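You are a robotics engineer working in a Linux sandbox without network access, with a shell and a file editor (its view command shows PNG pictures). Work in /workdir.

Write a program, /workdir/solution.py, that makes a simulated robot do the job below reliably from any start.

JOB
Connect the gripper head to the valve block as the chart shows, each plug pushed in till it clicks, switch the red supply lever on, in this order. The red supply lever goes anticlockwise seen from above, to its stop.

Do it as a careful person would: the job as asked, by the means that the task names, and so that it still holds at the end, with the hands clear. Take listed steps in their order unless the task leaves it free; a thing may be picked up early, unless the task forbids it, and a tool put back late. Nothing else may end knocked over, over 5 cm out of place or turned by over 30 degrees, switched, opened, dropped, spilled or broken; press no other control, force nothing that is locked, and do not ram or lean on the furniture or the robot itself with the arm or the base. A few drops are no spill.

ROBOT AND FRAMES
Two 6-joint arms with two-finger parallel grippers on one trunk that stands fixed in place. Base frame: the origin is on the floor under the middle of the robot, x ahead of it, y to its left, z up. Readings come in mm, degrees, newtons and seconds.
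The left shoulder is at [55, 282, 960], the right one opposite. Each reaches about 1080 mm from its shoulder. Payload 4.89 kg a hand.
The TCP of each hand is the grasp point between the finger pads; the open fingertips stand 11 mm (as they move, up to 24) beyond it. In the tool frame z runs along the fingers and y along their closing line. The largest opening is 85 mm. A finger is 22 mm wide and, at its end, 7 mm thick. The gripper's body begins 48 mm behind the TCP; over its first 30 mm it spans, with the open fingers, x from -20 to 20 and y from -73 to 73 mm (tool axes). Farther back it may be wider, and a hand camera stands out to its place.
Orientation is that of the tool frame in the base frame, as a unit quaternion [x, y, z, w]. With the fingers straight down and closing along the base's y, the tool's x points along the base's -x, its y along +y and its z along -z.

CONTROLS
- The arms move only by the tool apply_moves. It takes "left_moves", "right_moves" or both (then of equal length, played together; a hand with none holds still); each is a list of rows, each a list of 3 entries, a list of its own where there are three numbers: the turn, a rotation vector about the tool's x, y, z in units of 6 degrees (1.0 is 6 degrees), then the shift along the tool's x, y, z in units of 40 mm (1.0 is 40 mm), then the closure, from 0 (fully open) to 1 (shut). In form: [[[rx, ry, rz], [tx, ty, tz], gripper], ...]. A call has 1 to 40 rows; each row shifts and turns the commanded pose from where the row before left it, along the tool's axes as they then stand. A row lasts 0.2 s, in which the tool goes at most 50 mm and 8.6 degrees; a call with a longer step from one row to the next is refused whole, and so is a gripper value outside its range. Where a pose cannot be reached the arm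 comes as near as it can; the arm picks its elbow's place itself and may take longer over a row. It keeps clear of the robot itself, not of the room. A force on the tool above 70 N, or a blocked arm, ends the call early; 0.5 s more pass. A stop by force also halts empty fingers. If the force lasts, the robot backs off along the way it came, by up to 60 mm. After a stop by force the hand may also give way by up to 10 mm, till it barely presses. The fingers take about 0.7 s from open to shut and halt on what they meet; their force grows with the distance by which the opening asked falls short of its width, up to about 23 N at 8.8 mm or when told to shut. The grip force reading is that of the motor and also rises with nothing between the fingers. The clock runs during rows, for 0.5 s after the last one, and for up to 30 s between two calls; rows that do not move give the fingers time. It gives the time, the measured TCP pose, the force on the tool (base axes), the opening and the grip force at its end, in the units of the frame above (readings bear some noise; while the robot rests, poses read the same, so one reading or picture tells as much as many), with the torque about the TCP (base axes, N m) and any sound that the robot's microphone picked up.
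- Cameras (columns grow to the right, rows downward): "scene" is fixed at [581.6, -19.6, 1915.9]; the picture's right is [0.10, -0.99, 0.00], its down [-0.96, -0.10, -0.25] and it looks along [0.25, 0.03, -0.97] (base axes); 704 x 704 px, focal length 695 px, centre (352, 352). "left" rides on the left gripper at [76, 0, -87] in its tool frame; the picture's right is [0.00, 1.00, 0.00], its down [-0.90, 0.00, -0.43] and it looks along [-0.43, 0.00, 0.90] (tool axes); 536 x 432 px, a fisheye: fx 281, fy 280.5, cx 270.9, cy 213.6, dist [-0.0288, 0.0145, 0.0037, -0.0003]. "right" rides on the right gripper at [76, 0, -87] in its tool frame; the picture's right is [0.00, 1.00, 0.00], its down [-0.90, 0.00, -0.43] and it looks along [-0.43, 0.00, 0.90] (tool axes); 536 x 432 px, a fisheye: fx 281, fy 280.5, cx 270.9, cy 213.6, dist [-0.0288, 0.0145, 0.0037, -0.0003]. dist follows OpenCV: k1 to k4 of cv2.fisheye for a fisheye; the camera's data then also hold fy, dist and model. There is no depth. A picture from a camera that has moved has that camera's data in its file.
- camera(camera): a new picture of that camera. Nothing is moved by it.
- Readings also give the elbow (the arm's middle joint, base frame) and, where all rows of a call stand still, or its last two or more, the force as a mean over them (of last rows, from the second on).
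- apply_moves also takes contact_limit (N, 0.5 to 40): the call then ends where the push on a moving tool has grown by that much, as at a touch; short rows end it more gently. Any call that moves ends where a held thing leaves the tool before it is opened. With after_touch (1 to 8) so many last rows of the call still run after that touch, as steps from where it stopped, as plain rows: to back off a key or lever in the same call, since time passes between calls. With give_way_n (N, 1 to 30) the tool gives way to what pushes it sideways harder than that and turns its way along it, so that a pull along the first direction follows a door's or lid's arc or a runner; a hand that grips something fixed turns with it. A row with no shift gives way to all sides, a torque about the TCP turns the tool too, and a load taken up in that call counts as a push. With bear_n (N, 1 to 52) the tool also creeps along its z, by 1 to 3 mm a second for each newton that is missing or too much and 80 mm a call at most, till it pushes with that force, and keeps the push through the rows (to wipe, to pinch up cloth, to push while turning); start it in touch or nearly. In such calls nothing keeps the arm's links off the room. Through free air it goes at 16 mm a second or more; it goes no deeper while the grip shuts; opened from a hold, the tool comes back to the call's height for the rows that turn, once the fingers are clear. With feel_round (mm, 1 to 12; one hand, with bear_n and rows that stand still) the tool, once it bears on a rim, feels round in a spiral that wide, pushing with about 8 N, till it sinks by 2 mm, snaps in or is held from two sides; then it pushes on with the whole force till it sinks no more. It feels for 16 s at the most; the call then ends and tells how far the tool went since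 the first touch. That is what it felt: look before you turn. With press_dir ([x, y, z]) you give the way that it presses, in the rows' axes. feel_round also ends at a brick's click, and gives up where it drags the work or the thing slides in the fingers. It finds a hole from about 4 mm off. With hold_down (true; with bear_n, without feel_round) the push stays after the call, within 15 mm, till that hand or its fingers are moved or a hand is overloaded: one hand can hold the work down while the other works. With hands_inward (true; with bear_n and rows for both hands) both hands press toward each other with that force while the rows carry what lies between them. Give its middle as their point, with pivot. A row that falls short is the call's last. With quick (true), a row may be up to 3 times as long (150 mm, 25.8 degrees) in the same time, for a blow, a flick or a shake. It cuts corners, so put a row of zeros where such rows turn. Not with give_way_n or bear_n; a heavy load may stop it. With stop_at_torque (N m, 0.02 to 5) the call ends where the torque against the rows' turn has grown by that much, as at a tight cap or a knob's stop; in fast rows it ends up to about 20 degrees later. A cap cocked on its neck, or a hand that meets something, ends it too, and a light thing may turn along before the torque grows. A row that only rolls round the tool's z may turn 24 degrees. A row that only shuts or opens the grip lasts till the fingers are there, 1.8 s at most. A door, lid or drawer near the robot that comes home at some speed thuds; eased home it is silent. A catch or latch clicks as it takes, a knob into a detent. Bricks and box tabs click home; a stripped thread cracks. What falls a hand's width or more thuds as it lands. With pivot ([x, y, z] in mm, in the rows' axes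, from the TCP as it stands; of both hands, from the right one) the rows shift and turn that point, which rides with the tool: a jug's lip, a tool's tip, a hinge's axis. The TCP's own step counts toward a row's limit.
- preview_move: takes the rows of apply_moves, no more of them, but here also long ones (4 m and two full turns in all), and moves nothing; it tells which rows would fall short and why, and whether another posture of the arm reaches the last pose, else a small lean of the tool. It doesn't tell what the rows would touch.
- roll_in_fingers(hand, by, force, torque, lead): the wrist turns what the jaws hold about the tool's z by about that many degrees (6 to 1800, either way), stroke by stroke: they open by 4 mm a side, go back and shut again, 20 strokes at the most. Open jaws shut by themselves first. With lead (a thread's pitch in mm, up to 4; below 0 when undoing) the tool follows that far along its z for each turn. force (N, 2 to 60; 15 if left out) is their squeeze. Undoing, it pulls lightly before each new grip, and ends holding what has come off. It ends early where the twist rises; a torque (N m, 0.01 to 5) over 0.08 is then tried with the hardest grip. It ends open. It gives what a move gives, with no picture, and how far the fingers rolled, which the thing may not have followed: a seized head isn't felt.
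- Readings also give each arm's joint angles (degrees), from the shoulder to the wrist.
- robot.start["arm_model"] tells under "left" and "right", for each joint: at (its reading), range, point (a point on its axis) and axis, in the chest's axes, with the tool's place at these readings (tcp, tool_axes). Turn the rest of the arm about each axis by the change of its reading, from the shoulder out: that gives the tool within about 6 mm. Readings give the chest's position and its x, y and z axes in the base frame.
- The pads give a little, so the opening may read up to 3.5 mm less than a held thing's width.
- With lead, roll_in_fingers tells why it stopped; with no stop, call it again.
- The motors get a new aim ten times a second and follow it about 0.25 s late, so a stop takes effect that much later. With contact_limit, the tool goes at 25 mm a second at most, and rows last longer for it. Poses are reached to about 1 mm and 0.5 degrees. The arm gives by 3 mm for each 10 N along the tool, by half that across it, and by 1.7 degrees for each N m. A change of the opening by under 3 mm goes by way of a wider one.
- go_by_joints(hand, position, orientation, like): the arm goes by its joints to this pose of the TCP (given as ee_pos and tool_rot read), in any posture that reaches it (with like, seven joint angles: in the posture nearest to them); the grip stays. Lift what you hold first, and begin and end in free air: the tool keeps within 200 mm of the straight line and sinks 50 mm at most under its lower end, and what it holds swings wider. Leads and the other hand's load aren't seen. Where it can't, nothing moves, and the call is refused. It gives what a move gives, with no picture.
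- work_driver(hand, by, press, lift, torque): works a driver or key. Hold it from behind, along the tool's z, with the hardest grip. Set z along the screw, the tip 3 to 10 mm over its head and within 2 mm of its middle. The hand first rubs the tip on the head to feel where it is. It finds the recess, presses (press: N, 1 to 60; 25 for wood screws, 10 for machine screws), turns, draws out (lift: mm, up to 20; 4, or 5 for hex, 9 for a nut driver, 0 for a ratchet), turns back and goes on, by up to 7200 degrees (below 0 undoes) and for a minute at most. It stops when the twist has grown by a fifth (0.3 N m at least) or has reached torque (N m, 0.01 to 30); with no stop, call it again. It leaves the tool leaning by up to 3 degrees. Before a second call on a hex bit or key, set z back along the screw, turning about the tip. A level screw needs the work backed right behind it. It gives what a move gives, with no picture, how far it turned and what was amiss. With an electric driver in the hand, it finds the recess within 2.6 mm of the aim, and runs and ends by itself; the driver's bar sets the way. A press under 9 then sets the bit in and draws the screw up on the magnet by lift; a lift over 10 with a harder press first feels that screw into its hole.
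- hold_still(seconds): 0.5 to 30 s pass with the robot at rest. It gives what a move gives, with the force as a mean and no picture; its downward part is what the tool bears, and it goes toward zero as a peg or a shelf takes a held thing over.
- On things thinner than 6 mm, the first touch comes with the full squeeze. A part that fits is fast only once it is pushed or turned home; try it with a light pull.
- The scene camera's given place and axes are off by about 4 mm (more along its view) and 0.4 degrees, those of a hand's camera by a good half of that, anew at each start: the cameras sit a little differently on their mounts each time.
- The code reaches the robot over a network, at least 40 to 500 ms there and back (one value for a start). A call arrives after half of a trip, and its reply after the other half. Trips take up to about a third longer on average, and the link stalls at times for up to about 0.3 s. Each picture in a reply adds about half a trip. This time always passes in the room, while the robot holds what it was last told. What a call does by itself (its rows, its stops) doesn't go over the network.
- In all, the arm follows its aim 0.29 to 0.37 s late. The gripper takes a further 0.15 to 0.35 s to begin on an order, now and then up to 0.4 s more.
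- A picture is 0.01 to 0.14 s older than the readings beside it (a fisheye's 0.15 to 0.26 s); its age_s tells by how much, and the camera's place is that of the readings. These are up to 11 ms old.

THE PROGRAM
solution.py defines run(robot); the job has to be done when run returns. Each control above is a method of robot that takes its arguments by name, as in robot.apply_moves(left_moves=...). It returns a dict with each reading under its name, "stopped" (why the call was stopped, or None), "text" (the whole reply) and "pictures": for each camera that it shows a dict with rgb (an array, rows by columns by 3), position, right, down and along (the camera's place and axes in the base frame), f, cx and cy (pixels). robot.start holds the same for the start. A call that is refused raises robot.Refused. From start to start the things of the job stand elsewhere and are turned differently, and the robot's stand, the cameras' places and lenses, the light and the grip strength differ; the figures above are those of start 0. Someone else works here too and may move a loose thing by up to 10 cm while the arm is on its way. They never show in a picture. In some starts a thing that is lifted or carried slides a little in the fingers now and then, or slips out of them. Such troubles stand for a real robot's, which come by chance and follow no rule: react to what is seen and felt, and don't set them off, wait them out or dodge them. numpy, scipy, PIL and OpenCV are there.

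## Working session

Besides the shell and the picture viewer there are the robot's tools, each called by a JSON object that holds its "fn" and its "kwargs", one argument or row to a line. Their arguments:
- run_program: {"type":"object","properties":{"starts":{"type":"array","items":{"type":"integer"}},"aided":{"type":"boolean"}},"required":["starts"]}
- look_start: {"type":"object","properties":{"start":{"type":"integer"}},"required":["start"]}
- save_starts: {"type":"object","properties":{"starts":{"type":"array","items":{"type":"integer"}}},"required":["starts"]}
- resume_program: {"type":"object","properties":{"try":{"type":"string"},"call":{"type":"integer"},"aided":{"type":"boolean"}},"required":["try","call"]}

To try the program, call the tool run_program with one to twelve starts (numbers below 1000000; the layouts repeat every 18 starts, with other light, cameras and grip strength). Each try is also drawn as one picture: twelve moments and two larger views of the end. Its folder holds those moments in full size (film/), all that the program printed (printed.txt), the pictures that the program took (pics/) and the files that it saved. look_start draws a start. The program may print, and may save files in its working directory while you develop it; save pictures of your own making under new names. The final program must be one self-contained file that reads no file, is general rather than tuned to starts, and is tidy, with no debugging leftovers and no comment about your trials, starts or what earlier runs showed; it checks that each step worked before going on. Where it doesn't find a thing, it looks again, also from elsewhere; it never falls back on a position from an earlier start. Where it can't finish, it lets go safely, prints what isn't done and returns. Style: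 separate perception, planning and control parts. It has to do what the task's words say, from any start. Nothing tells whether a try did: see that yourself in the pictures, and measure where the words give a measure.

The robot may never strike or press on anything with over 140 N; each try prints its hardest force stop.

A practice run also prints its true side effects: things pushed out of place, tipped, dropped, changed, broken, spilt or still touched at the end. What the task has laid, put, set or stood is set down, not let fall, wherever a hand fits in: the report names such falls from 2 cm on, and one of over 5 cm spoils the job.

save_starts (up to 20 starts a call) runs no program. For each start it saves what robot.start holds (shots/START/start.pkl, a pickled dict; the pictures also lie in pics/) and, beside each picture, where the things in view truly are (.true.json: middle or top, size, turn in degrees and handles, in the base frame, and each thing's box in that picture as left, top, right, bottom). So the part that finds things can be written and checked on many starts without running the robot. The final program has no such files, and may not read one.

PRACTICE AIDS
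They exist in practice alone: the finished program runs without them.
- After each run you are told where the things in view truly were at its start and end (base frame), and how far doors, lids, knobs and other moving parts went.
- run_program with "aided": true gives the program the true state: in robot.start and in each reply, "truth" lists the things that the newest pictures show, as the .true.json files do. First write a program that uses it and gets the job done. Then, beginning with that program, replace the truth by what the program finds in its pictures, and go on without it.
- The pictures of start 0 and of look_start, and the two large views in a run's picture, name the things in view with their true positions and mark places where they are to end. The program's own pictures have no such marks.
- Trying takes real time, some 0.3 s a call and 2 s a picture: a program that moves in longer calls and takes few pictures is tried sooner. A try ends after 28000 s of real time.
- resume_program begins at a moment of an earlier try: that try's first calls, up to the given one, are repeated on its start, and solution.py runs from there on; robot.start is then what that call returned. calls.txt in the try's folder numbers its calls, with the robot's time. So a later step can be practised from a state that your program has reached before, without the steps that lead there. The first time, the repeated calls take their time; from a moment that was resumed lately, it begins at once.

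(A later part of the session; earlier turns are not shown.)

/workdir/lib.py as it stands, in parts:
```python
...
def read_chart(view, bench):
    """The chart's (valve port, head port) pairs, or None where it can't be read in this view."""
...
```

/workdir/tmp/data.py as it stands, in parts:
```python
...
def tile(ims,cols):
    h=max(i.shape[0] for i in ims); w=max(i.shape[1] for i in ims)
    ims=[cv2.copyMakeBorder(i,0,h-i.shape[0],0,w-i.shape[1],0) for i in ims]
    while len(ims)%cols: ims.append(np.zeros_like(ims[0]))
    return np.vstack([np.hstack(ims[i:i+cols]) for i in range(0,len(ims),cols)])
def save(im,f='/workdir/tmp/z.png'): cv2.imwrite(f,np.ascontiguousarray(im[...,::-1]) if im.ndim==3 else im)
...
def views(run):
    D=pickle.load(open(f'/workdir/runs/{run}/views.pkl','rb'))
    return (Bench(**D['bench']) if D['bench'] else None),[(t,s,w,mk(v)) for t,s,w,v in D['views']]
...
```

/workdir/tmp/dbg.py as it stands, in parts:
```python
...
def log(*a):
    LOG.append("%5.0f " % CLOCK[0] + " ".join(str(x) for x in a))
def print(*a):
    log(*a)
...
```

{"fn": "run_program", "kwargs": {
  "starts": [661323,782934,985255,394210,909284,653795,421166,545033,493558,798571,913325,650875]
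}}

```text
start 661323: the program ran to its end; ended at 851 s after 334 calls; force stops 0; side effects: none; picture: runs/034_start661323/film.png
truly, at the start (base frame, mm): blue air line middle [781.0, 386.0, 733.0]; air coupling middle [935.0, 388.0, 737.0], turned -94.0 degrees; air coupling middle [863.0, 362.0, 737.0], turned -94.0 degrees; blue air line middle [925.0, 373.0, 734.0]; air coupling middle [1047.0, 290.0, 737.0], turned -118.0 degrees; air coupling middle [970.0, 296.0, 737.0], turned -118.0 degrees; blue air line middle [778.0, 256.0, 733.0]; air coupling middle [930.0, 229.0, 737.0], turned -105.0 degrees; air coupling middle [854.0, 217.0, 737.0], turned -105.0 degrees; blue air line middle [856.0, -322.0, 733.0]; air coupling middle [935.0, -291.0, 737.0], turned -81.0 degrees; air coupling middle [1009.0, -310.0, 737.0], turned -81.0 degrees; grey sensor lead middle [838.0, -406.0, 733.0]; sensor plug middle [911.0, -382.0, 737.0], turned -61.0 degrees; sensor plug middle [987.0, -375.0, 737.0], turned -61.0 degrees; grey sensor lead middle [772.0, -449.0, 733.0]
truly, at the end (base frame, mm): blue air line middle [709.0, 45.0, 754.0]; air coupling middle [802.0, -89.0, 775.0], turned -90.0 degrees; air coupling middle [802.0, 165.0, 775.0], turned 90.0 degrees; blue air line middle [718.0, -4.0, 754.0]; air coupling middle [802.0, -157.0, 775.0], turned -90.0 degrees; air coupling middle [802.0, 131.0, 775.0], turned -90.0 degrees; blue air line middle [706.0, -3.0, 761.0]; air coupling middle [802.0, 97.0, 775.0], turned -90.0 degrees; air coupling middle [802.0, -55.0, 775.0], turned 89.0 degrees; blue air line middle [711.0, -13.0, 759.0]; air coupling middle [802.0, 63.0, 775.0], turned 90.0 degrees; air coupling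 middle [802.0, -123.0, 775.0], turned -90.0 degrees; grey sensor lead middle [709.0, -107.0, 748.0]; sensor plug middle [802.0, -225.0, 774.0], turned 90.0 degrees; sensor plug middle [802.0, 29.0, 774.0], turned -90.0 degrees; grey sensor lead middle [713.0, -114.0, 757.0]
850.9 0   851 Done: all leads are connected and the supply is on.

start 782934: the program ran to its end; ended at 1122 s after 382 calls; force stops 0; side effects: none; picture: runs/034_start782934/film.png
truly, at the start (base frame, mm): blue air line middle [652.0, 404.0, 731.0]; air coupling middle [804.0, 381.0, 737.0], turned -104.0 degrees; air coupling middle [728.0, 368.0, 737.0], turned -104.0 degrees; blue air line middle [750.0, 299.0, 733.0]; air coupling middle [899.0, 338.0, 737.0], turned -80.0 degrees; air coupling middle [836.0, 295.0, 737.0], turned -80.0 degrees; blue air line middle [836.0, 212.0, 733.0]; air coupling middle [971.0, 269.0, 737.0], turned -58.0 degrees; air coupling middle [928.0, 206.0, 737.0], turned -58.0 degrees; blue air line middle [808.0, -290.0, 734.0]; air coupling middle [892.0, -265.0, 737.0], turned -87.0 degrees; air coupling middle [959.0, -292.0, 737.0], turned -81.0 degrees; grey sensor lead middle [874.0, -337.0, 734.0]; sensor plug middle [964.0, -357.0, 737.0], turned -113.0 degrees; sensor plug middle [1003.0, -407.0, 737.0], turned -106.0 degrees; grey sensor lead middle [791.0, -471.0, 733.0]
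truly, at the end (base frame, mm): blue air line middle [709.0, -8.0, 754.0]; air coupling middle [802.0, -123.0, 775.0], turned -90.0 degrees; air coupling middle [802.0, 63.0, 775.0], turned -90.0 degrees; blue air line middle [715.0, -22.0, 750.0]; air coupling middle [801.0, -157.0, 775.0], turned -90.0 degrees; air coupling middle [802.0, 131.0, 775.0], turned 90.0 degrees; blue air line middle [712.0, -9.0, 758.0]; air coupling middle [802.0, 97.0, 775.0], turned -90.0 degrees; air coupling middle [802.0, -55.0, 775.0], turned -90.0 degrees; blue air line middle [709.0, 45.0, 764.0]; air coupling middle [802.0, 165.0, 775.0], turned 90.0 degrees; air coupling middle [802.0, -89.0, 775.0], turned 90.0 degrees; grey sensor lead middle [724.0, -108.0, 752.0]; sensor plug middle [802.0, -225.0, 775.0], turned -91.0 degrees; sensor plug middle [802.0, 29.0, 775.0], turned -90.0 degrees; grey sensor lead middle [723.0, -106.0, 753.0]
1122.1 2  1122 Done: all leads are connected and the supply is on.

start 985255: the program ran to its end; ended at 949 s after 390 calls; force stops 0; side effects: none; picture: runs/034_start985255/film.png
truly, at the start (base frame, mm): blue air line middle [741.0, 369.0, 733.0]; air coupling middle [894.0, 388.0, 737.0], turned -88.0 degrees; air coupling middle [825.0, 353.0, 737.0], turned -88.0 degrees; blue air line middle [895.0, 396.0, 733.0]; air coupling middle [1040.0, 344.0, 737.0], turned -115.0 degrees; air coupling middle [963.0, 345.0, 737.0], turned -113.0 degrees; blue air line middle [717.0, 272.0, 733.0]; air coupling middle [866.0, 310.0, 737.0], turned -80.0 degrees; air coupling middle [803.0, 268.0, 737.0], turned -80.0 degrees; blue air line middle [948.0, -189.0, 735.0]; air coupling middle [1017.0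, -125.0, 737.0], turned -119.0 degrees; air coupling middle [1063.0, -186.0, 737.0], turned -119.0 degrees; grey sensor lead middle [858.0, -330.0, 733.0]; sensor plug middle [940.0, -308.0, 737.0], turned -85.0 degrees; sensor plug middle [1012.0, -333.0, 737.0], turned -88.0 degrees; grey sensor lead middle [847.0, -375.0, 733.0]
truly, at the end (base frame, mm): blue air line middle [762.0, 41.0, 757.0]; air coupling middle [852.0, 147.0, 775.0], turned -90.0 degrees; air coupling middle [852.0, -5.0, 775.0], turned -90.0 degrees; blue air line middle [760.0, 40.0, 753.0]; air coupling middle [851.0, -73.0, 775.0], turned -90.0 degrees; air coupling middle [852.0, 113.0, 775.0], turned -90.0 degrees; blue air line middle [785.0, 41.0, 756.0]; air coupling middle [852.0, -107.0, 775.0], turned -91.0 degrees; air coupling middle [852.0, 181.0, 775.0], turned -90.0 degrees; blue air line middle [779.0, 86.0, 785.0]; air coupling middle [852.0, 215.0, 775.0], turned -90.0 degrees; air coupling middle [852.0, -39.0, 775.0], turned 90.0 degrees; grey sensor lead middle [753.0, -53.0, 765.0]; sensor plug middle [852.0, -175.0, 774.0], turned 90.0 degrees; sensor plug middle [852.0, 79.0, 775.0], turned -90.0 degrees; grey sensor lead middle [762.0, -25.0, 761.0]
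948.8 0   949 Done: all leads are connected and the supply is on.

start 394210: the program ran to its end; ended at 915 s after 359 calls; force stops 0; side effects: none; picture: runs/034_start394210/film.png
truly, at the start (base frame, mm): blue air line middle [931.0, 504.0, 732.0]; air coupling middle [1082.0, 475.0, 737.0], turned -106.0 degrees; air coupling middle [1006.0, 465.0, 737.0], turned -106.0 degrees; blue air line middle [761.0, 445.0, 733.0]; air coupling middle [910.0, 407.0, 737.0], turned -109.0 degrees; air coupling middle [834.0, 400.0, 737.0], turned -109.0 degrees; blue air line middle [711.0, 393.0, 733.0]; air coupling middle [860.0, 355.0, 737.0], turned -109.0 degrees; air coupling middle [784.0, 348.0, 737.0], turned -109.0 degrees; blue air line middle [689.0, -147.0, 733.0]; air coupling middle [774.0, -143.0, 737.0], turned -100.0 degrees; air coupling middle [838.0, -185.0, 737.0], turned -100.0 degrees; grey sensor lead middle [933.0, -164.0, 736.0]; sensor plug middle [1014.0, -170.0, 737.0], turned -117.0 degrees; sensor plug middle [1063.0, -229.0, 737.0], turned -117.0 degrees; grey sensor lead middle [870.0, -238.0, 733.0]
truly, at the end (base frame, mm): blue air line middle [758.0, 144.0, 755.0]; air coupling middle [852.0, 45.0, 774.0], turned -90.0 degrees; air coupling middle [852.0, 197.0, 775.0], turned -90.0 degrees; blue air line middle [768.0, 90.0, 753.0]; air coupling middle [852.0, -57.0, 775.0], turned -90.0 degrees; air coupling middle [852.0, 231.0, 775.0], turned 90.0 degrees; blue air line middle [759.0, 92.0, 759.0]; air coupling middle [852.0, -23.0, 775.0], turned -91.0 degrees; air coupling middle [852.0, 163.0, 775.0], turned -90.0 degrees; blue air line middle [763.0, 151.0, 755.0]; air coupling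 middle [852.0, 11.0, 775.0], turned -90.0 degrees; air coupling middle [852.0, 265.0, 775.0], turned -90.0 degrees; grey sensor lead middle [767.0, 11.0, 751.0]; sensor plug middle [852.0, 129.0, 774.0], turned -90.0 degrees; sensor plug middle [852.0, -125.0, 775.0], turned -91.0 degrees; grey sensor lead middle [767.0, 26.0, 749.0]
915.1 1   915 Done: all leads are connected and the supply is on.

start 909284: the program ran to its end; ended at 962 s after 404 calls; force stops 0; side effects: none; picture: runs/034_start909284/film.png
truly, at the start (base frame, mm): blue air line middle [798.0, 495.0, 733.0]; air coupling middle [947.0, 456.0, 737.0], turned -109.0 degrees; air coupling middle [871.0, 450.0, 737.0], turned -109.0 degrees; blue air line middle [904.0, 340.0, 733.0]; air coupling middle [1045.0, 352.0, 737.0], turned -69.0 degrees; air coupling middle [991.0, 313.0, 737.0], turned -66.0 degrees; blue air line middle [755.0, 358.0, 733.0]; air coupling middle [906.0, 333.0, 737.0], turned -104.0 degrees; air coupling middle [831.0, 320.0, 737.0], turned -104.0 degrees; blue air line middle [886.0, -209.0, 733.0]; air coupling middle [957.0, -175.0, 737.0], turned -59.0 degrees; air coupling middle [1033.0, -166.0, 737.0], turned -59.0 degrees; grey sensor lead middle [772.0, -273.0, 733.0]; sensor plug middle [849.0, -239.0, 737.0], turned -79.0 degrees; sensor plug middle [924.0, -255.0, 737.0], turned -79.0 degrees; grey sensor lead middle [873.0, -353.0, 733.0]
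truly, at the end (base frame, mm): blue air line middle [787.0, 91.0, 751.0]; air coupling middle [852.0, -57.0, 775.0], turned -91.0 degrees; air coupling middle [851.0, 231.0, 775.0], turned -90.0 degrees; blue air line middle [773.0, 72.0, 752.0]; air coupling middle [852.0, 163.0, 775.0], turned -89.0 degrees; air coupling middle [852.0, -23.0, 775.0], turned -89.0 degrees; blue air line middle [765.0, 150.0, 756.0]; air coupling middle [852.0, 45.0, 775.0], turned -90.0 degrees; air coupling middle [852.0, 197.0, 775.0], turned -90.0 degrees; blue air line middle [773.0, 149.0, 763.0]; air coupling middle [852.0, 265.0, 774.0], turned 91.0 degrees; air coupling middle [852.0, 11.0, 775.0], turned -90.0 degrees; grey sensor lead middle [744.0, -12.0, 763.0]; sensor plug middle [852.0, -91.0, 774.0], turned 91.0 degrees; sensor plug middle [851.0, 95.0, 775.0], turned -90.0 degrees; grey sensor lead middle [757.0, 4.0, 756.0]
962.4 1   962 Done: all leads are connected and the supply is on.

start 653795: the program ran to its end; ended at 1047 s after 482 calls; force stops 0; side effects: none; picture: runs/034_start653795/film.png
truly, at the start (base frame, mm): blue air line middle [938.0, 134.0, 733.0]; air coupling middle [1087.0, 154.0, 737.0], turned -79.0 degrees; air coupling middle [1024.0, 110.0, 737.0], turned -79.0 degrees; blue air line middle [711.0, 192.0, 733.0]; air coupling middle [862.0, 222.0, 737.0], turned -83.0 degrees; air coupling middle [796.0, 183.0, 737.0], turned -83.0 degrees; blue air line middle [736.0, 8.0, 733.0]; air coupling middle [857.0, 103.0, 737.0], turned -57.0 degrees; air coupling middle [816.0, 39.0, 737.0], turned -57.0 degrees; blue air line middle [700.0, -367.0, 733.0]; air coupling middle [761.0, -308.0, 737.0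], turned -59.0 degrees; air coupling middle [837.0, -299.0, 737.0], turned -59.0 degrees; grey sensor lead middle [925.0, -354.0, 735.0]; sensor plug middle [1005.0, -303.0, 737.0], turned -119.0 degrees; sensor plug middle [1051.0, -364.0, 737.0], turned -119.0 degrees; grey sensor lead middle [770.0, -523.0, 733.0]
truly, at the end (base frame, mm): blue air line middle [780.0, -119.0, 760.0]; air coupling middle [852.0, 30.0, 775.0], turned -88.0 degrees; air coupling middle [852.0, -257.0, 775.0], turned -90.0 degrees; blue air line middle [761.0, -112.0, 764.0]; air coupling middle [852.0, -223.0, 775.0], turned -90.0 degrees; air coupling middle [852.0, -37.0, 775.0], turned -90.0 degrees; blue air line middle [745.0, -105.0, 752.0]; air coupling middle [852.0, -3.0, 775.0], turned -90.0 degrees; air coupling middle [852.0, -155.0, 775.0], turned -90.0 degrees; blue air line middle [759.0, -70.0, 756.0]; air coupling middle [852.0, -189.0, 775.0], turned -90.0 degrees; air coupling middle [852.0, 65.0, 775.0], turned -90.0 degrees; grey sensor lead middle [788.0, -237.0, 762.0]; sensor plug middle [852.0, -105.0, 775.0], turned -90.0 degrees; sensor plug middle [852.0, -291.0, 775.0], turned -90.0 degrees; grey sensor lead middle [767.0, -192.0, 750.0]
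1047.4 1  1047 Done: all leads are connected and the supply is on.

start 421166: the program ran to its end; ended at 1034 s after 454 calls; force stops 0; side effects: none; picture: runs/034_start421166/film.png
truly, at the start (base frame, mm): blue air line middle [356.0, 141.0, 733.0]; air coupling middle [478.0, 234.0, 737.0], turned -57.0 degrees; air coupling middle [436.0, 170.0, 737.0], turned -57.0 degrees; blue air line middle [530.0, 184.0, 733.0]; air coupling middle [628.0, 302.0, 737.0], turned -45.0 degrees; air coupling middle [602.0, 231.0, 737.0], turned -45.0 degrees; blue air line middle [620.0, 136.0, 734.0]; air coupling middle [718.0, 229.0, 737.0], turned -30.0 degrees; air coupling middle [710.0, 153.0, 737.0], turned -30.0 degrees; blue air line middle [983.0, -242.0, 733.0]; air coupling middle [1003.0, -160.0, 737.0], turned -26.0 degrees; air coupling middle [1062.0, -110.0, 737.0], turned -26.0 degrees; grey sensor lead middle [889.0, -421.0, 733.0]; sensor plug middle [928.0, -345.0, 737.0], turned -40.0 degrees; sensor plug middle [996.0, -310.0, 737.0], turned -39.0 degrees; grey sensor lead middle [993.0, -440.0, 733.0]
truly, at the end (base frame, mm): blue air line middle [680.0, -129.0, 756.0]; air coupling middle [616.0, 23.0, 775.0], turned -44.0 degrees; air coupling middle [819.0, -180.0, 775.0], turned -45.0 degrees; blue air line middle [612.0, -101.0, 750.0]; air coupling middle [771.0, -133.0, 775.0], turned -45.0 degrees; air coupling middle [592.0, 47.0, 775.0], turned 135.0 degrees; blue air line middle [654.0, -135.0, 756.0]; air coupling middle [795.0, -156.0, 775.0], turned -45.0 degrees; air coupling middle [664.0, -25.0, 775.0], turned -45.0 degrees; blue air line middle [620.0, -92.0, 768.0]; air coupling middle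 [640.0, -1.0, 775.0], turned 135.0 degrees; air coupling middle [747.0, -108.0, 775.0], turned 135.0 degrees; grey sensor lead middle [726.0, -217.0, 755.0]; sensor plug middle [843.0, -204.0, 774.0], turned -45.0 degrees; sensor plug middle [712.0, -73.0, 774.0], turned -45.0 degrees; grey sensor lead middle [724.0, -193.0, 755.0]
1033.8 0  1034 Done: all leads are connected and the supply is on.

start 545033: the program ran to its end; ended at 993 s after 386 calls; force stops 0; side effects: none; picture: runs/034_start545033/film.png
truly, at the start (base frame, mm): blue air line middle [382.0, 157.0, 733.0]; air coupling middle [512.0, 240.0, 737.0], turned -62.0 degrees; air coupling middle [465.0, 180.0, 737.0], turned -62.0 degrees; blue air line middle [560.0, 150.0, 733.0]; air coupling middle [696.0, 223.0, 737.0], turned -66.0 degrees; air coupling middle [644.0, 166.0, 737.0], turned -66.0 degrees; blue air line middle [548.0, -131.0, 733.0]; air coupling middle [594.0, 16.0, 737.0], turned -22.0 degrees; air coupling middle [597.0, -61.0, 737.0], turned -22.0 degrees; blue air line middle [956.0, -190.0, 735.0]; air coupling middle [990.0, -108.0, 737.0], turned -48.0 degrees; air coupling middle [1063.0, -83.0, 737.0], turned -48.0 degrees; grey sensor lead middle [950.0, -356.0, 733.0]; sensor plug middle [999.0, -286.0, 737.0], turned -48.0 degrees; sensor plug middle [1072.0, -262.0, 737.0], turned -48.0 degrees; grey sensor lead middle [946.0, -426.0, 733.0]
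truly, at the end (base frame, mm): blue air line middle [608.0, -107.0, 762.0]; air coupling middle [771.0, -132.0, 775.0], turned -45.0 degrees; air coupling middle [592.0, 47.0, 775.0], turned 135.0 degrees; blue air line middle [674.0, -132.0, 763.0]; air coupling middle [616.0, 23.0, 775.0], turned -45.0 degrees; air coupling middle [819.0, -181.0, 775.0], turned -45.0 degrees; blue air line middle [664.0, -141.0, 754.0]; air coupling middle [795.0, -156.0, 775.0], turned -45.0 degrees; air coupling middle [664.0, -25.0, 775.0], turned -45.0 degrees; blue air line middle [639.0, -139.0, 761.0]; air coupling middle [747.0, -108.0, 775.0], turned -45.0 degrees; air coupling middle [640.0, -1.0, 775.0], turned -45.0 degrees; grey sensor lead middle [702.0, -197.0, 750.0]; sensor plug middle [688.0, -49.0, 775.0], turned -45.0 degrees; sensor plug middle [867.0, -229.0, 775.0], turned -45.0 degrees; grey sensor lead middle [718.0, -190.0, 752.0]
992.6 1   993 Done: all leads are connected and the supply is on.

start 493558: the program ran to its end; ended at 1132 s after 504 calls; force stops 0; side effects: none; picture: runs/034_start493558/film.png
truly, at the start (base frame, mm): blue air line middle [340.0, 144.0, 732.0]; air coupling middle [469.0, 228.0, 737.0], turned -62.0 degrees; air coupling middle [422.0, 167.0, 737.0], turned -62.0 degrees; blue air line middle [376.0, 71.0, 733.0]; air coupling middle [509.0, 149.0, 737.0], turned -64.0 degrees; air coupling middle [459.0, 91.0, 737.0], turned -64.0 degrees; blue air line middle [673.0, 88.0, 787.0]; air coupling middle [717.0, 189.0, 737.0], turned -14.0 degrees; air coupling middle [731.0, 114.0, 737.0], turned -14.0 degrees; blue air line middle [967.0, -345.0, 733.0]; air coupling middle [991.0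, -271.0, 737.0], turned -9.0 degrees; air coupling middle [1032.0, -207.0, 737.0], turned -9.0 degrees; grey sensor lead middle [962.0, -252.0, 733.0]; sensor plug middle [979.0, -169.0, 737.0], turned -24.0 degrees; sensor plug middle [1037.0, -118.0, 737.0], turned -24.0 degrees; grey sensor lead middle [955.0, -500.0, 733.0]
truly, at the end (base frame, mm): blue air line middle [681.0, -129.0, 754.0]; air coupling middle [615.0, 22.0, 775.0], turned -44.0 degrees; air coupling middle [819.0, -180.0, 775.0], turned -45.0 degrees; blue air line middle [612.0, -100.0, 747.0]; air coupling middle [771.0, -132.0, 775.0], turned -45.0 degrees; air coupling middle [592.0, 47.0, 775.0], turned 134.0 degrees; blue air line middle [612.0, -99.0, 763.0]; air coupling middle [747.0, -108.0, 775.0], turned -45.0 degrees; air coupling middle [640.0, -1.0, 774.0], turned -44.0 degrees; blue air line middle [678.0, -166.0, 753.0]; air coupling middle [795.0, -157.0, 775.0], turned -45.0 degrees; air coupling middle [664.0, -25.0, 775.0], turned -46.0 degrees; grey sensor lead middle [701.0, -197.0, 761.0]; sensor plug middle [712.0, -73.0, 774.0], turned -45.0 degrees; sensor plug middle [844.0, -205.0, 775.0], turned 135.0 degrees; grey sensor lead middle [728.0, -186.0, 758.0]
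1131.7 3  1132 Done: all leads are connected and the supply is on.

start 798571: the program ran to its end; ended at 806 s after 335 calls; force stops 0; side effects: none; picture: runs/034_start798571/film.png
truly, at the start (base frame, mm): blue air line middle [806.0, 286.0, 733.0]; air coupling middle [960.0, 275.0, 737.0], turned -99.0 degrees; air coupling middle [886.0, 255.0, 737.0], turned -99.0 degrees; blue air line middle [940.0, 140.0, 733.0]; air coupling middle [1065.0, 222.0, 737.0], turned -53.0 degrees; air coupling middle [1028.0, 155.0, 737.0], turned -53.0 degrees; blue air line middle [680.0, 116.0, 732.0]; air coupling middle [833.0, 109.0, 737.0], turned -97.0 degrees; air coupling middle [760.0, 87.0, 737.0], turned -97.0 degrees; blue air line middle [890.0, -405.0, 734.0]; air coupling middle [977.0, -392.0, 737.0], turned -89.0 degrees; air coupling middle [1039.0, -407.0, 737.0], turned -84.0 degrees; grey sensor lead middle [907.0, -431.0, 739.0]; sensor plug middle [977.0, -465.0, 737.0], turned 75.0 degrees; sensor plug middle [1046.0, -499.0, 738.0], turned 59.0 degrees; grey sensor lead middle [785.0, -559.0, 733.0]
truly, at the end (base frame, mm): blue air line middle [764.0, -153.0, 757.0]; air coupling middle [852.0, -37.0, 775.0], turned -90.0 degrees; air coupling middle [852.0, -223.0, 775.0], turned -90.0 degrees; blue air line middle [755.0, -106.0, 759.0]; air coupling middle [852.0, -3.0, 775.0], turned -90.0 degrees; air coupling middle [851.0, -155.0, 775.0], turned -86.0 degrees; blue air line middle [767.0, -112.0, 751.0]; air coupling middle [852.0, -257.0, 775.0], turned -90.0 degrees; air coupling middle [852.0, 31.0, 775.0], turned -90.0 degrees; blue air line middle [776.0, -53.0, 761.0]; air coupling middle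 [851.0, 65.0, 774.0], turned -91.0 degrees; air coupling middle [852.0, -189.0, 775.0], turned 90.0 degrees; grey sensor lead middle [763.0, -182.0, 755.0]; sensor plug middle [851.0, -105.0, 774.0], turned 90.0 degrees; sensor plug middle [852.0, -291.0, 775.0], turned 90.0 degrees; grey sensor lead middle [762.0, -207.0, 759.0]
806.1 0   806 Done: all leads are connected and the supply is on.

start 913325: the program ran to its end; ended at 894 s after 375 calls; force stops 0; side effects: none; picture: runs/034_start913325/film.png
truly, at the start (base frame, mm): blue air line middle [882.0, 161.0, 735.0]; air coupling middle [1004.0, 171.0, 737.0], turned -59.0 degrees; air coupling middle [960.0, 108.0, 737.0], turned -59.0 degrees; blue air line middle [850.0, 234.0, 733.0]; air coupling middle [1004.0, 244.0, 737.0], turned -91.0 degrees; air coupling middle [933.0, 214.0, 737.0], turned -91.0 degrees; blue air line middle [702.0, 168.0, 733.0]; air coupling middle [852.0, 201.0, 737.0], turned -82.0 degrees; air coupling middle [787.0, 160.0, 737.0], turned -82.0 degrees; blue air line middle [859.0, -410.0, 733.0]; air coupling middle [942.0, -393.0, 737.0], turned -91.0 degrees; air coupling middle [1012.0, -424.0, 737.0], turned -91.0 degrees; grey sensor lead middle [785.0, -483.0, 733.0]; sensor plug middle [871.0, -461.0, 737.0], turned -86.0 degrees; sensor plug middle [936.0, -487.0, 737.0], turned -88.0 degrees; grey sensor lead middle [742.0, -549.0, 742.0]
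truly, at the end (base frame, mm): blue air line middle [714.0, -112.0, 754.0]; air coupling middle [802.0, -37.0, 775.0], turned -90.0 degrees; air coupling middle [802.0, -223.0, 775.0], turned -90.0 degrees; blue air line middle [725.0, -76.0, 759.0]; air coupling middle [802.0, 65.0, 775.0], turned -89.0 degrees; air coupling middle [802.0, -189.0, 775.0], turned -90.0 degrees; blue air line middle [703.0, -96.0, 765.0]; air coupling middle [802.0, -3.0, 775.0], turned -89.0 degrees; air coupling middle [802.0, -155.0, 776.0], turned 90.0 degrees; blue air line middle [721.0, -104.0, 750.0]; air coupling middle [802.0, 31.0, 775.0], turned -90.0 degrees; air coupling middle [802.0, -257.0, 775.0], turned -90.0 degrees; grey sensor lead middle [705.0, -190.0, 753.0]; sensor plug middle [802.0, -71.0, 775.0], turned -90.0 degrees; sensor plug middle [800.0, -325.0, 775.0], turned -90.0 degrees; grey sensor lead middle [748.0, -179.0, 752.0]
894.0 1   894 Done: all leads are connected and the supply is on.

start 650875: the program ran to its end; ended at 918 s after 343 calls; force stops 0; side effects: none; picture: runs/034_start650875/film.png
truly, at the start (base frame, mm): blue air line middle [740.0, 452.0, 733.0]; air coupling middle [893.0, 440.0, 737.0], turned -99.0 degrees; air coupling middle [819.0, 420.0, 737.0], turned -99.0 degrees; blue air line middle [862.0, 381.0, 737.0]; air coupling middle [1005.0, 396.0, 737.0], turned 110.0 degrees; air coupling middle [942.0, 342.0, 737.0], turned 62.0 degrees; blue air line middle [854.0, 334.0, 733.0]; air coupling middle [1000.0, 285.0, 737.0], turned -115.0 degrees; air coupling middle [923.0, 285.0, 737.0], turned -110.0 degrees; blue air line middle [856.0, -218.0, 735.0]; air coupling middle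 [946.0, -200.0, 737.0], turned -116.0 degrees; air coupling middle [995.0, -259.0, 737.0], turned -116.0 degrees; grey sensor lead middle [709.0, -313.0, 733.0]; sensor plug middle [791.0, -291.0, 737.0], turned -88.0 degrees; sensor plug middle [862.0, -319.0, 737.0], turned -88.0 degrees; grey sensor lead middle [756.0, -408.0, 733.0]
truly, at the end (base frame, mm): blue air line middle [707.0, 45.0, 761.0]; air coupling middle [802.0, 147.0, 775.0], turned -90.0 degrees; air coupling middle [802.0, -5.0, 775.0], turned 89.0 degrees; blue air line middle [738.0, 45.0, 749.0]; air coupling middle [802.0, 181.0, 775.0], turned 90.0 degrees; air coupling middle [802.0, -107.0, 775.0], turned 90.0 degrees; blue air line middle [709.0, 1.0, 759.0]; air coupling middle [802.0, 113.0, 775.0], turned -90.0 degrees; air coupling middle [802.0, -73.0, 775.0], turned 90.0 degrees; blue air line middle [724.0, 74.0, 755.0]; air coupling middle [802.0, 215.0, 775.0], turned -89.0 degrees; air coupling middle [802.0, -39.0, 775.0], turned -90.0 degrees; grey sensor lead middle [710.0, -55.0, 748.0]; sensor plug middle [801.0, -175.0, 774.0], turned 90.0 degrees; sensor plug middle [802.0, 79.0, 775.0], turned -90.0 degrees; grey sensor lead middle [728.0, -48.0, 758.0]
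917.7 0   918 Done: all leads are connected and the supply is on.
```

```bash
cd /workdir; rm -rf tmp/src_034; cp -r src tmp/src_034; tmp/sum.sh 034 | grep -E '^==|\*|NOSNAP' | cut -c1-170; grep -h scores runs/034*/log.txt | tr -s ' '; echo; grep -nE "Port F|ports|END  F|for F" -A0 runs/034_start913325/log.txt | tr -s ' ' | cut -c1-200
```

```text
== 034_start394210
  * 57 Trouble: the chart can't be read
  * 865 pressed C gap 1.1 depth 11.6 [-19.6 -4.5 5.3]
== 034_start421166
  * 835 DRAG right [ 2.1 -280.4 7. ] yaw 19 tilt 10 cost 1.1 to [-141. -372. 19.]
  * 847 pinched 3.4 [1. 0.2 0.3]
== 034_start493558
  * 276 Trouble: the plug has slipped out of the fingers
308 Lxr (-1,-389) t20 c4.5 lay5@-105,330:20,-30,71/1.2 G(1.0,0.8,p-2.6) [1.3 -0.7 0.7] [3.8 0.1 -1.7] + P17.0/-14.6 NOSNAP
  * 371 seen [-10.8 -0.6 0. ] 16.95333186507138
 [7.9 0.7 -2.8] + P17.4/-28. NOSNAP
  * 383 seen [-18.8 -0.6 0. ] 17.41717810195999
 [8.6 -3.3 -4.8] + P17.5/-23.8 NOSNAP
  * 394 seen [-18.7 -0.2 0. ] 17.497773769381446
 [9.6 1.9 -4.6] + P17.7/-23.3 NOSNAP
  * 404 seen [-18.7 -0.6 0. ] 17.680648186259077
 [9.4 -4.9 -3.5] + P17.5/-20.4 NOSNAP
  * 415 seen [-18.7 -0.4 0. ] 17.516480479918204
 [9.5 1.7 -2.4] + P17.4/-23.6 NOSNAP
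  * 425 seen [-18.5 -0.7 0. ] 17.38077228160437
 [9.2 -1.4 -0.2] + P17.9/-24.8 NOSNAP
  * 437 seen [-18.8 -0.2 0. ] 17.853430967737733
 [8.3 2.1 0.3] + P17.5/-26.6 NOSNAP
  * 449 seen [-18.6 -0.9 0. ] 17.547249860189304
  * 455 Trouble: the plug has slid too far in the fingers
  * 487 Trouble: the plug doesn't lie as it seemed to
  * 952 DRAG right [ -8.3 -271.5 7. ] yaw 18 tilt 10 cost 0.8 to [ -84.5 -372. 19. ]
  * 962 pinched 3.5 [ 0.1 -0.3 1.5]
== 034_start545033
  * 690 DRAG right [ -14.1 -239.6 7. ] yaw 83 tilt 10 cost 3.3 to [-130.4 -372. 19. ]
  * 707 pinched 0.0 [0.7 1.1 2.9]
  * 707 Trouble: the fingers missed the cable
  * 740 DRAG right [ 36.9 -259.5 7. ] yaw 16 tilt 40 cost 7.3 to [-141. -372. 19.]
  * 752 pinched 3.0 [0.7 0. 0.5]
  * 938 pressed B gap 1.5 depth 12.1 [-13.4 1. 2.9]
== 034_start650875
== 034_start653795
  * 785 DRAG right [ -13. -256.1 7. ] yaw 121 tilt 20 cost 1.5 to [-141. -372. 19.]
  * 800 pinched 3.4 [-0.5 0.1 0.5]
  * 852 STOP stopped in row 11 (right hand): the held thing left the tool; the commanded pose is now the measured one
  * 852 Trouble: the right arm's move ended early: stopped in row 11 (right hand): the held thing left the tool; the commanded pose is now the measured on
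  * 992 pressed A gap 1.0 depth 12.3 [-19. -2.8 3.9]
== 034_start661323
== 034_start782934
  * 61 Trouble: the chart can't be read
  * 903 Trouble: the lead's far plug doesn't come to lie where it can be taken
== 034_start798571
  * 748 pressed B gap 1.0 depth 12.1 [-13. -3.5 3.9]
== 034_start909284
  * 75 STOP stopped in row 2 (right hand): the held thing left the tool; the commanded pose is now the measured one
  * 75 Trouble: the right arm's move ended early: stopped in row 2 (right hand): the held thing left the tool; the commanded pose is now the measured one
== 034_start913325
  * 55 Trouble: the chart can't be read
== 034_start985255
  * 673 DRAG right [ 79.8 -263.7 7. ] yaw 45 tilt 20 cost 2.9 to [-107.7 -372. 19. ]
  * 684 pinched 3.2 [-0.1 0.7 0.5]
  * 728 DRAG right [ -94.2 -367.7 7. ] yaw -174 tilt 10 cost 0.9 to [ 145.6 -372. 19. ]
  * 744 pinched 3.5 [0.2 0.2 0. ]
 7 scores [15.3 15.4] [866.4 65.9 724.9 1.3]
 8 scores [13.3 15.4] [736.2 -80.7 728.3 45.3]
 7 scores [13.3 15.5] [736.4 -79.8 727.7 45.4]
 8 scores [12.9 15.2] [733.8 -84.6 729.1 46. ]
 8 scores [15.3 15.5] [819.3 16.8 722.7 0.9]
 7 scores [15.2 15.5] [ 866. -132.4 726.8 1.1]
 8 scores [15.3 15.6] [814.6 -30.4 722.7 0.9]
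 8 scores [15. 15.2] [817.5 -29.3 725. 1.5]
 8 scores [15.2 15.5] [ 858.5 -131.4 729.3 1.7]
 7 scores [15.3 15.3] [869. 67.7 719.3 1.5]
 7 scores [14.9 15.3] [ 814.9 -134.6 721.7 2.2]
 8 scores [15.3 15.2] [866.4 17.9 725.7 1.2]

15: 100 laid [-105. 15. 7.] (array([ 7.6, -12.7, 0. ]), 66) 0.1 for F
--
19: 125 Port F: the plug is home.
--
165: 860 ports 1 0.6 -1.1 -1 0.03; 2 0.8 -0.0 -0 0.03; 3 0.2 -0.1 0 0.03; 4 1.0 -0.0 -0 0.03; 5 1.1 0.2 -0 0.03; 6 1.2 0.2 -3 0.02;
166: 869 ports A 1.1 0.8 2 0.03; B 0.7 -0.3 -0 0.04; C 0.8 -0.5 0 0.03; D 0.2 -0.3 -1 0.04; E 1.3 -0.4 -1 0.03; F -0.2 -0.1 -2 0.04;
```

```bash
cd /workdir; sed -n 10,30p runs/034_start913325/log.txt | tr -s ' ' | cut -c1-160; python3 - <<'E'
import re,glob,numpy as np
np.set_printoptions(precision=2,suppress=True,linewidth=200)
D={'1':[],'A':[]}
for f in sorted(glob.glob('/workdir/runs/02[678]*/log.txt')+glob.glob('/workdir/runs/03[14]*/log.txt')):
    last={}
    for l in open(f):
        if ' ports ' in l and ';' in l:
            m=re.findall(r'(\w) (\S+) (\S+) (\S+) (\S+);',l)
            x=np.array([float(a[1]) for a in m]); mis=np.array([float(a[4]) for a in m])
            if mis.max()<.1 and m[0][0] not in last: last[m[0][0]]=x
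    for k,x in last.items(): D[k].append(x)
for k,X in D.items():
    X=np.array(X); R=X-np.median(X,1)[:,None]
    print(k,len(X),'med',np.median(X,0),'rel',np.median(R,0),'mad',1.48*np.median(abs(R-np.median(R,0)),0),'block',np.percentile(np.median(X,1),[0,10,50,90,100]))
    print([ (t,int((R<-t).sum())) for t in (.4,.5,.6,.7,.8,.9,1.0,1.5)])
E
cd tmp; cat > c5.py <<'E'
from data import *
ims=[]
for r,t in [('034_start394210',57),('034_start782934',61),('034_start913325',55)]:
    B,V=views(r); v=V[14][3]; print(V[14][:2],read_chart(v,B)); ims.append(v.rgb[::-1,::-1])
save(tile(ims,3))
E
python3 c5.py
```

```text
 68 hover (array([-0.1, -0.5, 0. ]), 1, np.float64(0.03)) (np.float32(2.1), 0.0)
 68 crowding 0.00
 70 above [0.4 0.9 0. ] [ 0.2 -0.1 0.1]
 72 lowered [ 0.1 -1.1 0. ] [0. 0.3 0. ] None
 74 shut 13.9 [ 0.4 -0.4 -0.4]
 100 laid [-105. 15. 7.] (array([ 7.6, -12.7, 0. ]), 66) 0.1 for F
 103 gauge (array([ 1.4, -0.6]), np.float64(-3.0), np.float64(0.005)) 13.9
 111 probe 0.0 0.0 tip [ 3.2 -0.2 -1.3] [-0.8 3.1 -0.1] tilt 13
 114 pushed depth 12.4 [-9.1 0.8 -1.8] heard: snap
 125 Port F: the plug is home.
 127 candidate [-98. -4.1 7. ] 40 True [ True] 3.20
 127 END 5 right [-98. -4.1 7. ] yaw 40 tilt 10 twist 0 cost 0.0
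 130 hover (array([-0.1, -0.3, 0. ]), 0, np.float64(0.03)) (np.float32(0.6), 0.0)
 130 crowding 0.00
 132 above [-1.7 0.3 2. ] [ 0.3 -0.1 -0.1]
 134 lowered [ 1.1 -0.1 0.1] [-0.3 0.4 0.9] None
 135 shut 14.0 [-0.2 0.1 1.1]
 139 gauge (array([ 0.9, -0.5]), np.float64(-2.4), np.float64(0.005)) 14.0
 147 probe 0.0 0.0 tip [ 2.7 0. -1. ] [-1.8 -1.1 -3. ] tilt 12
 150 pushed depth 12.7 [-13. -2.6 -1.3] heard: snap
 161 Port 5: the plug is home.
1 58 med [0.6  0.7  0.6  0.75 0.8  0.8 ] rel [-0.12  0.   -0.1   0.    0.08  0.1 ] mad [0.18 0.15 0.22 0.15 0.18 0.3 ] block [-0.1   0.4   0.75  1.1   1.7 ]
[(0.4, 40), (0.5, 31), (0.6, 24), (0.7, 18), (0.8, 14), (0.9, 9), (1.0, 7), (1.5, 1)]
A 58 med [0.65 0.6  0.5  0.6  0.8  0.9 ] rel [ 0.05 -0.05 -0.1  -0.02  0.1   0.15] mad [0.22 0.15 0.15 0.11 0.22 0.26] block [0.05 0.39 0.65 0.95 1.25]
[(0.4, 30), (0.5, 24), (0.6, 22), (0.7, 18), (0.8, 13), (0.9, 9), (1.0, 7), (1.5, 1)]
[0.85 0.84 0.77 0.83 0.83 0.23] 0.030806288
[0.72 0.84 0.92 0.92 0.84 0.87] 0.32172465
(57.2, 'left') None
[0.82 0.81 0.78 0.83 0.41 0.84] 0.20277655
[0.77 0.9  0.94 0.93 0.84 0.85] 0.37510097
(61.2, 'left') None
[0.83 0.77 0.79 0.82 0.43 0.22] 0.025767803
[0.7  0.84 0.92 0.91 0.79 0.83] 0.26296693
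(55.0, 'left') None
```

View /workdir/tmp/z.png

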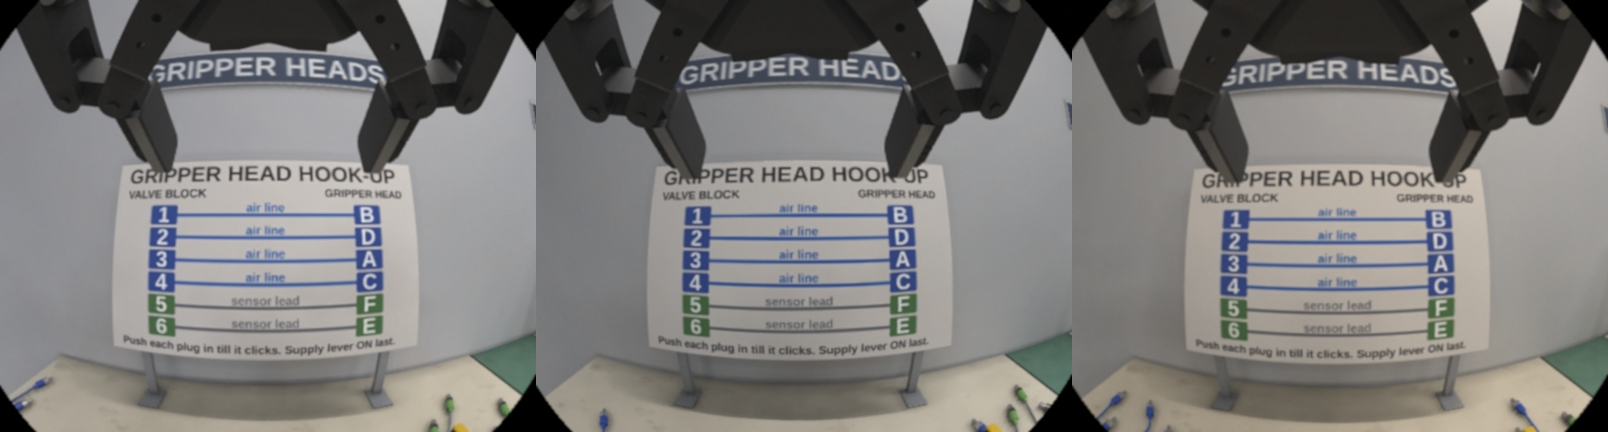

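```bash
cd /workdir/tmp; cat > c6.py <<'E'
from data import *
ims=[]
g0=lib.glyph_of
def g(ink):
    if ink.shape!=(96,96): ims.append(cv2.resize((np.dstack([ink,ink,ink*.5+.5*(ink>.5)])*255).astype(np.uint8),(110,110)))
    return g0(ink)
lib.glyph_of=g
for r,t in [('034_start394210',57),('034_start782934',61),('034_start913325',55)]:
    B,V=views(r); v=V[14][3]; read_chart(v,B)
save(tile([cv2.copyMakeBorder(i,2,2,2,2,0,value=(255,0,0)) for i in ims],12))
E
python3 c6.py
```

```text
[0.85 0.84 0.77 0.83 0.83 0.23] 0.030806288
[0.72 0.84 0.92 0.92 0.84 0.87] 0.32172465
[0.82 0.81 0.78 0.83 0.41 0.84] 0.20277655
[0.77 0.9  0.94 0.93 0.84 0.85] 0.37510097
[0.83 0.77 0.79 0.82 0.43 0.22] 0.025767803
[0.7  0.84 0.92 0.91 0.79 0.83] 0.26296693
```

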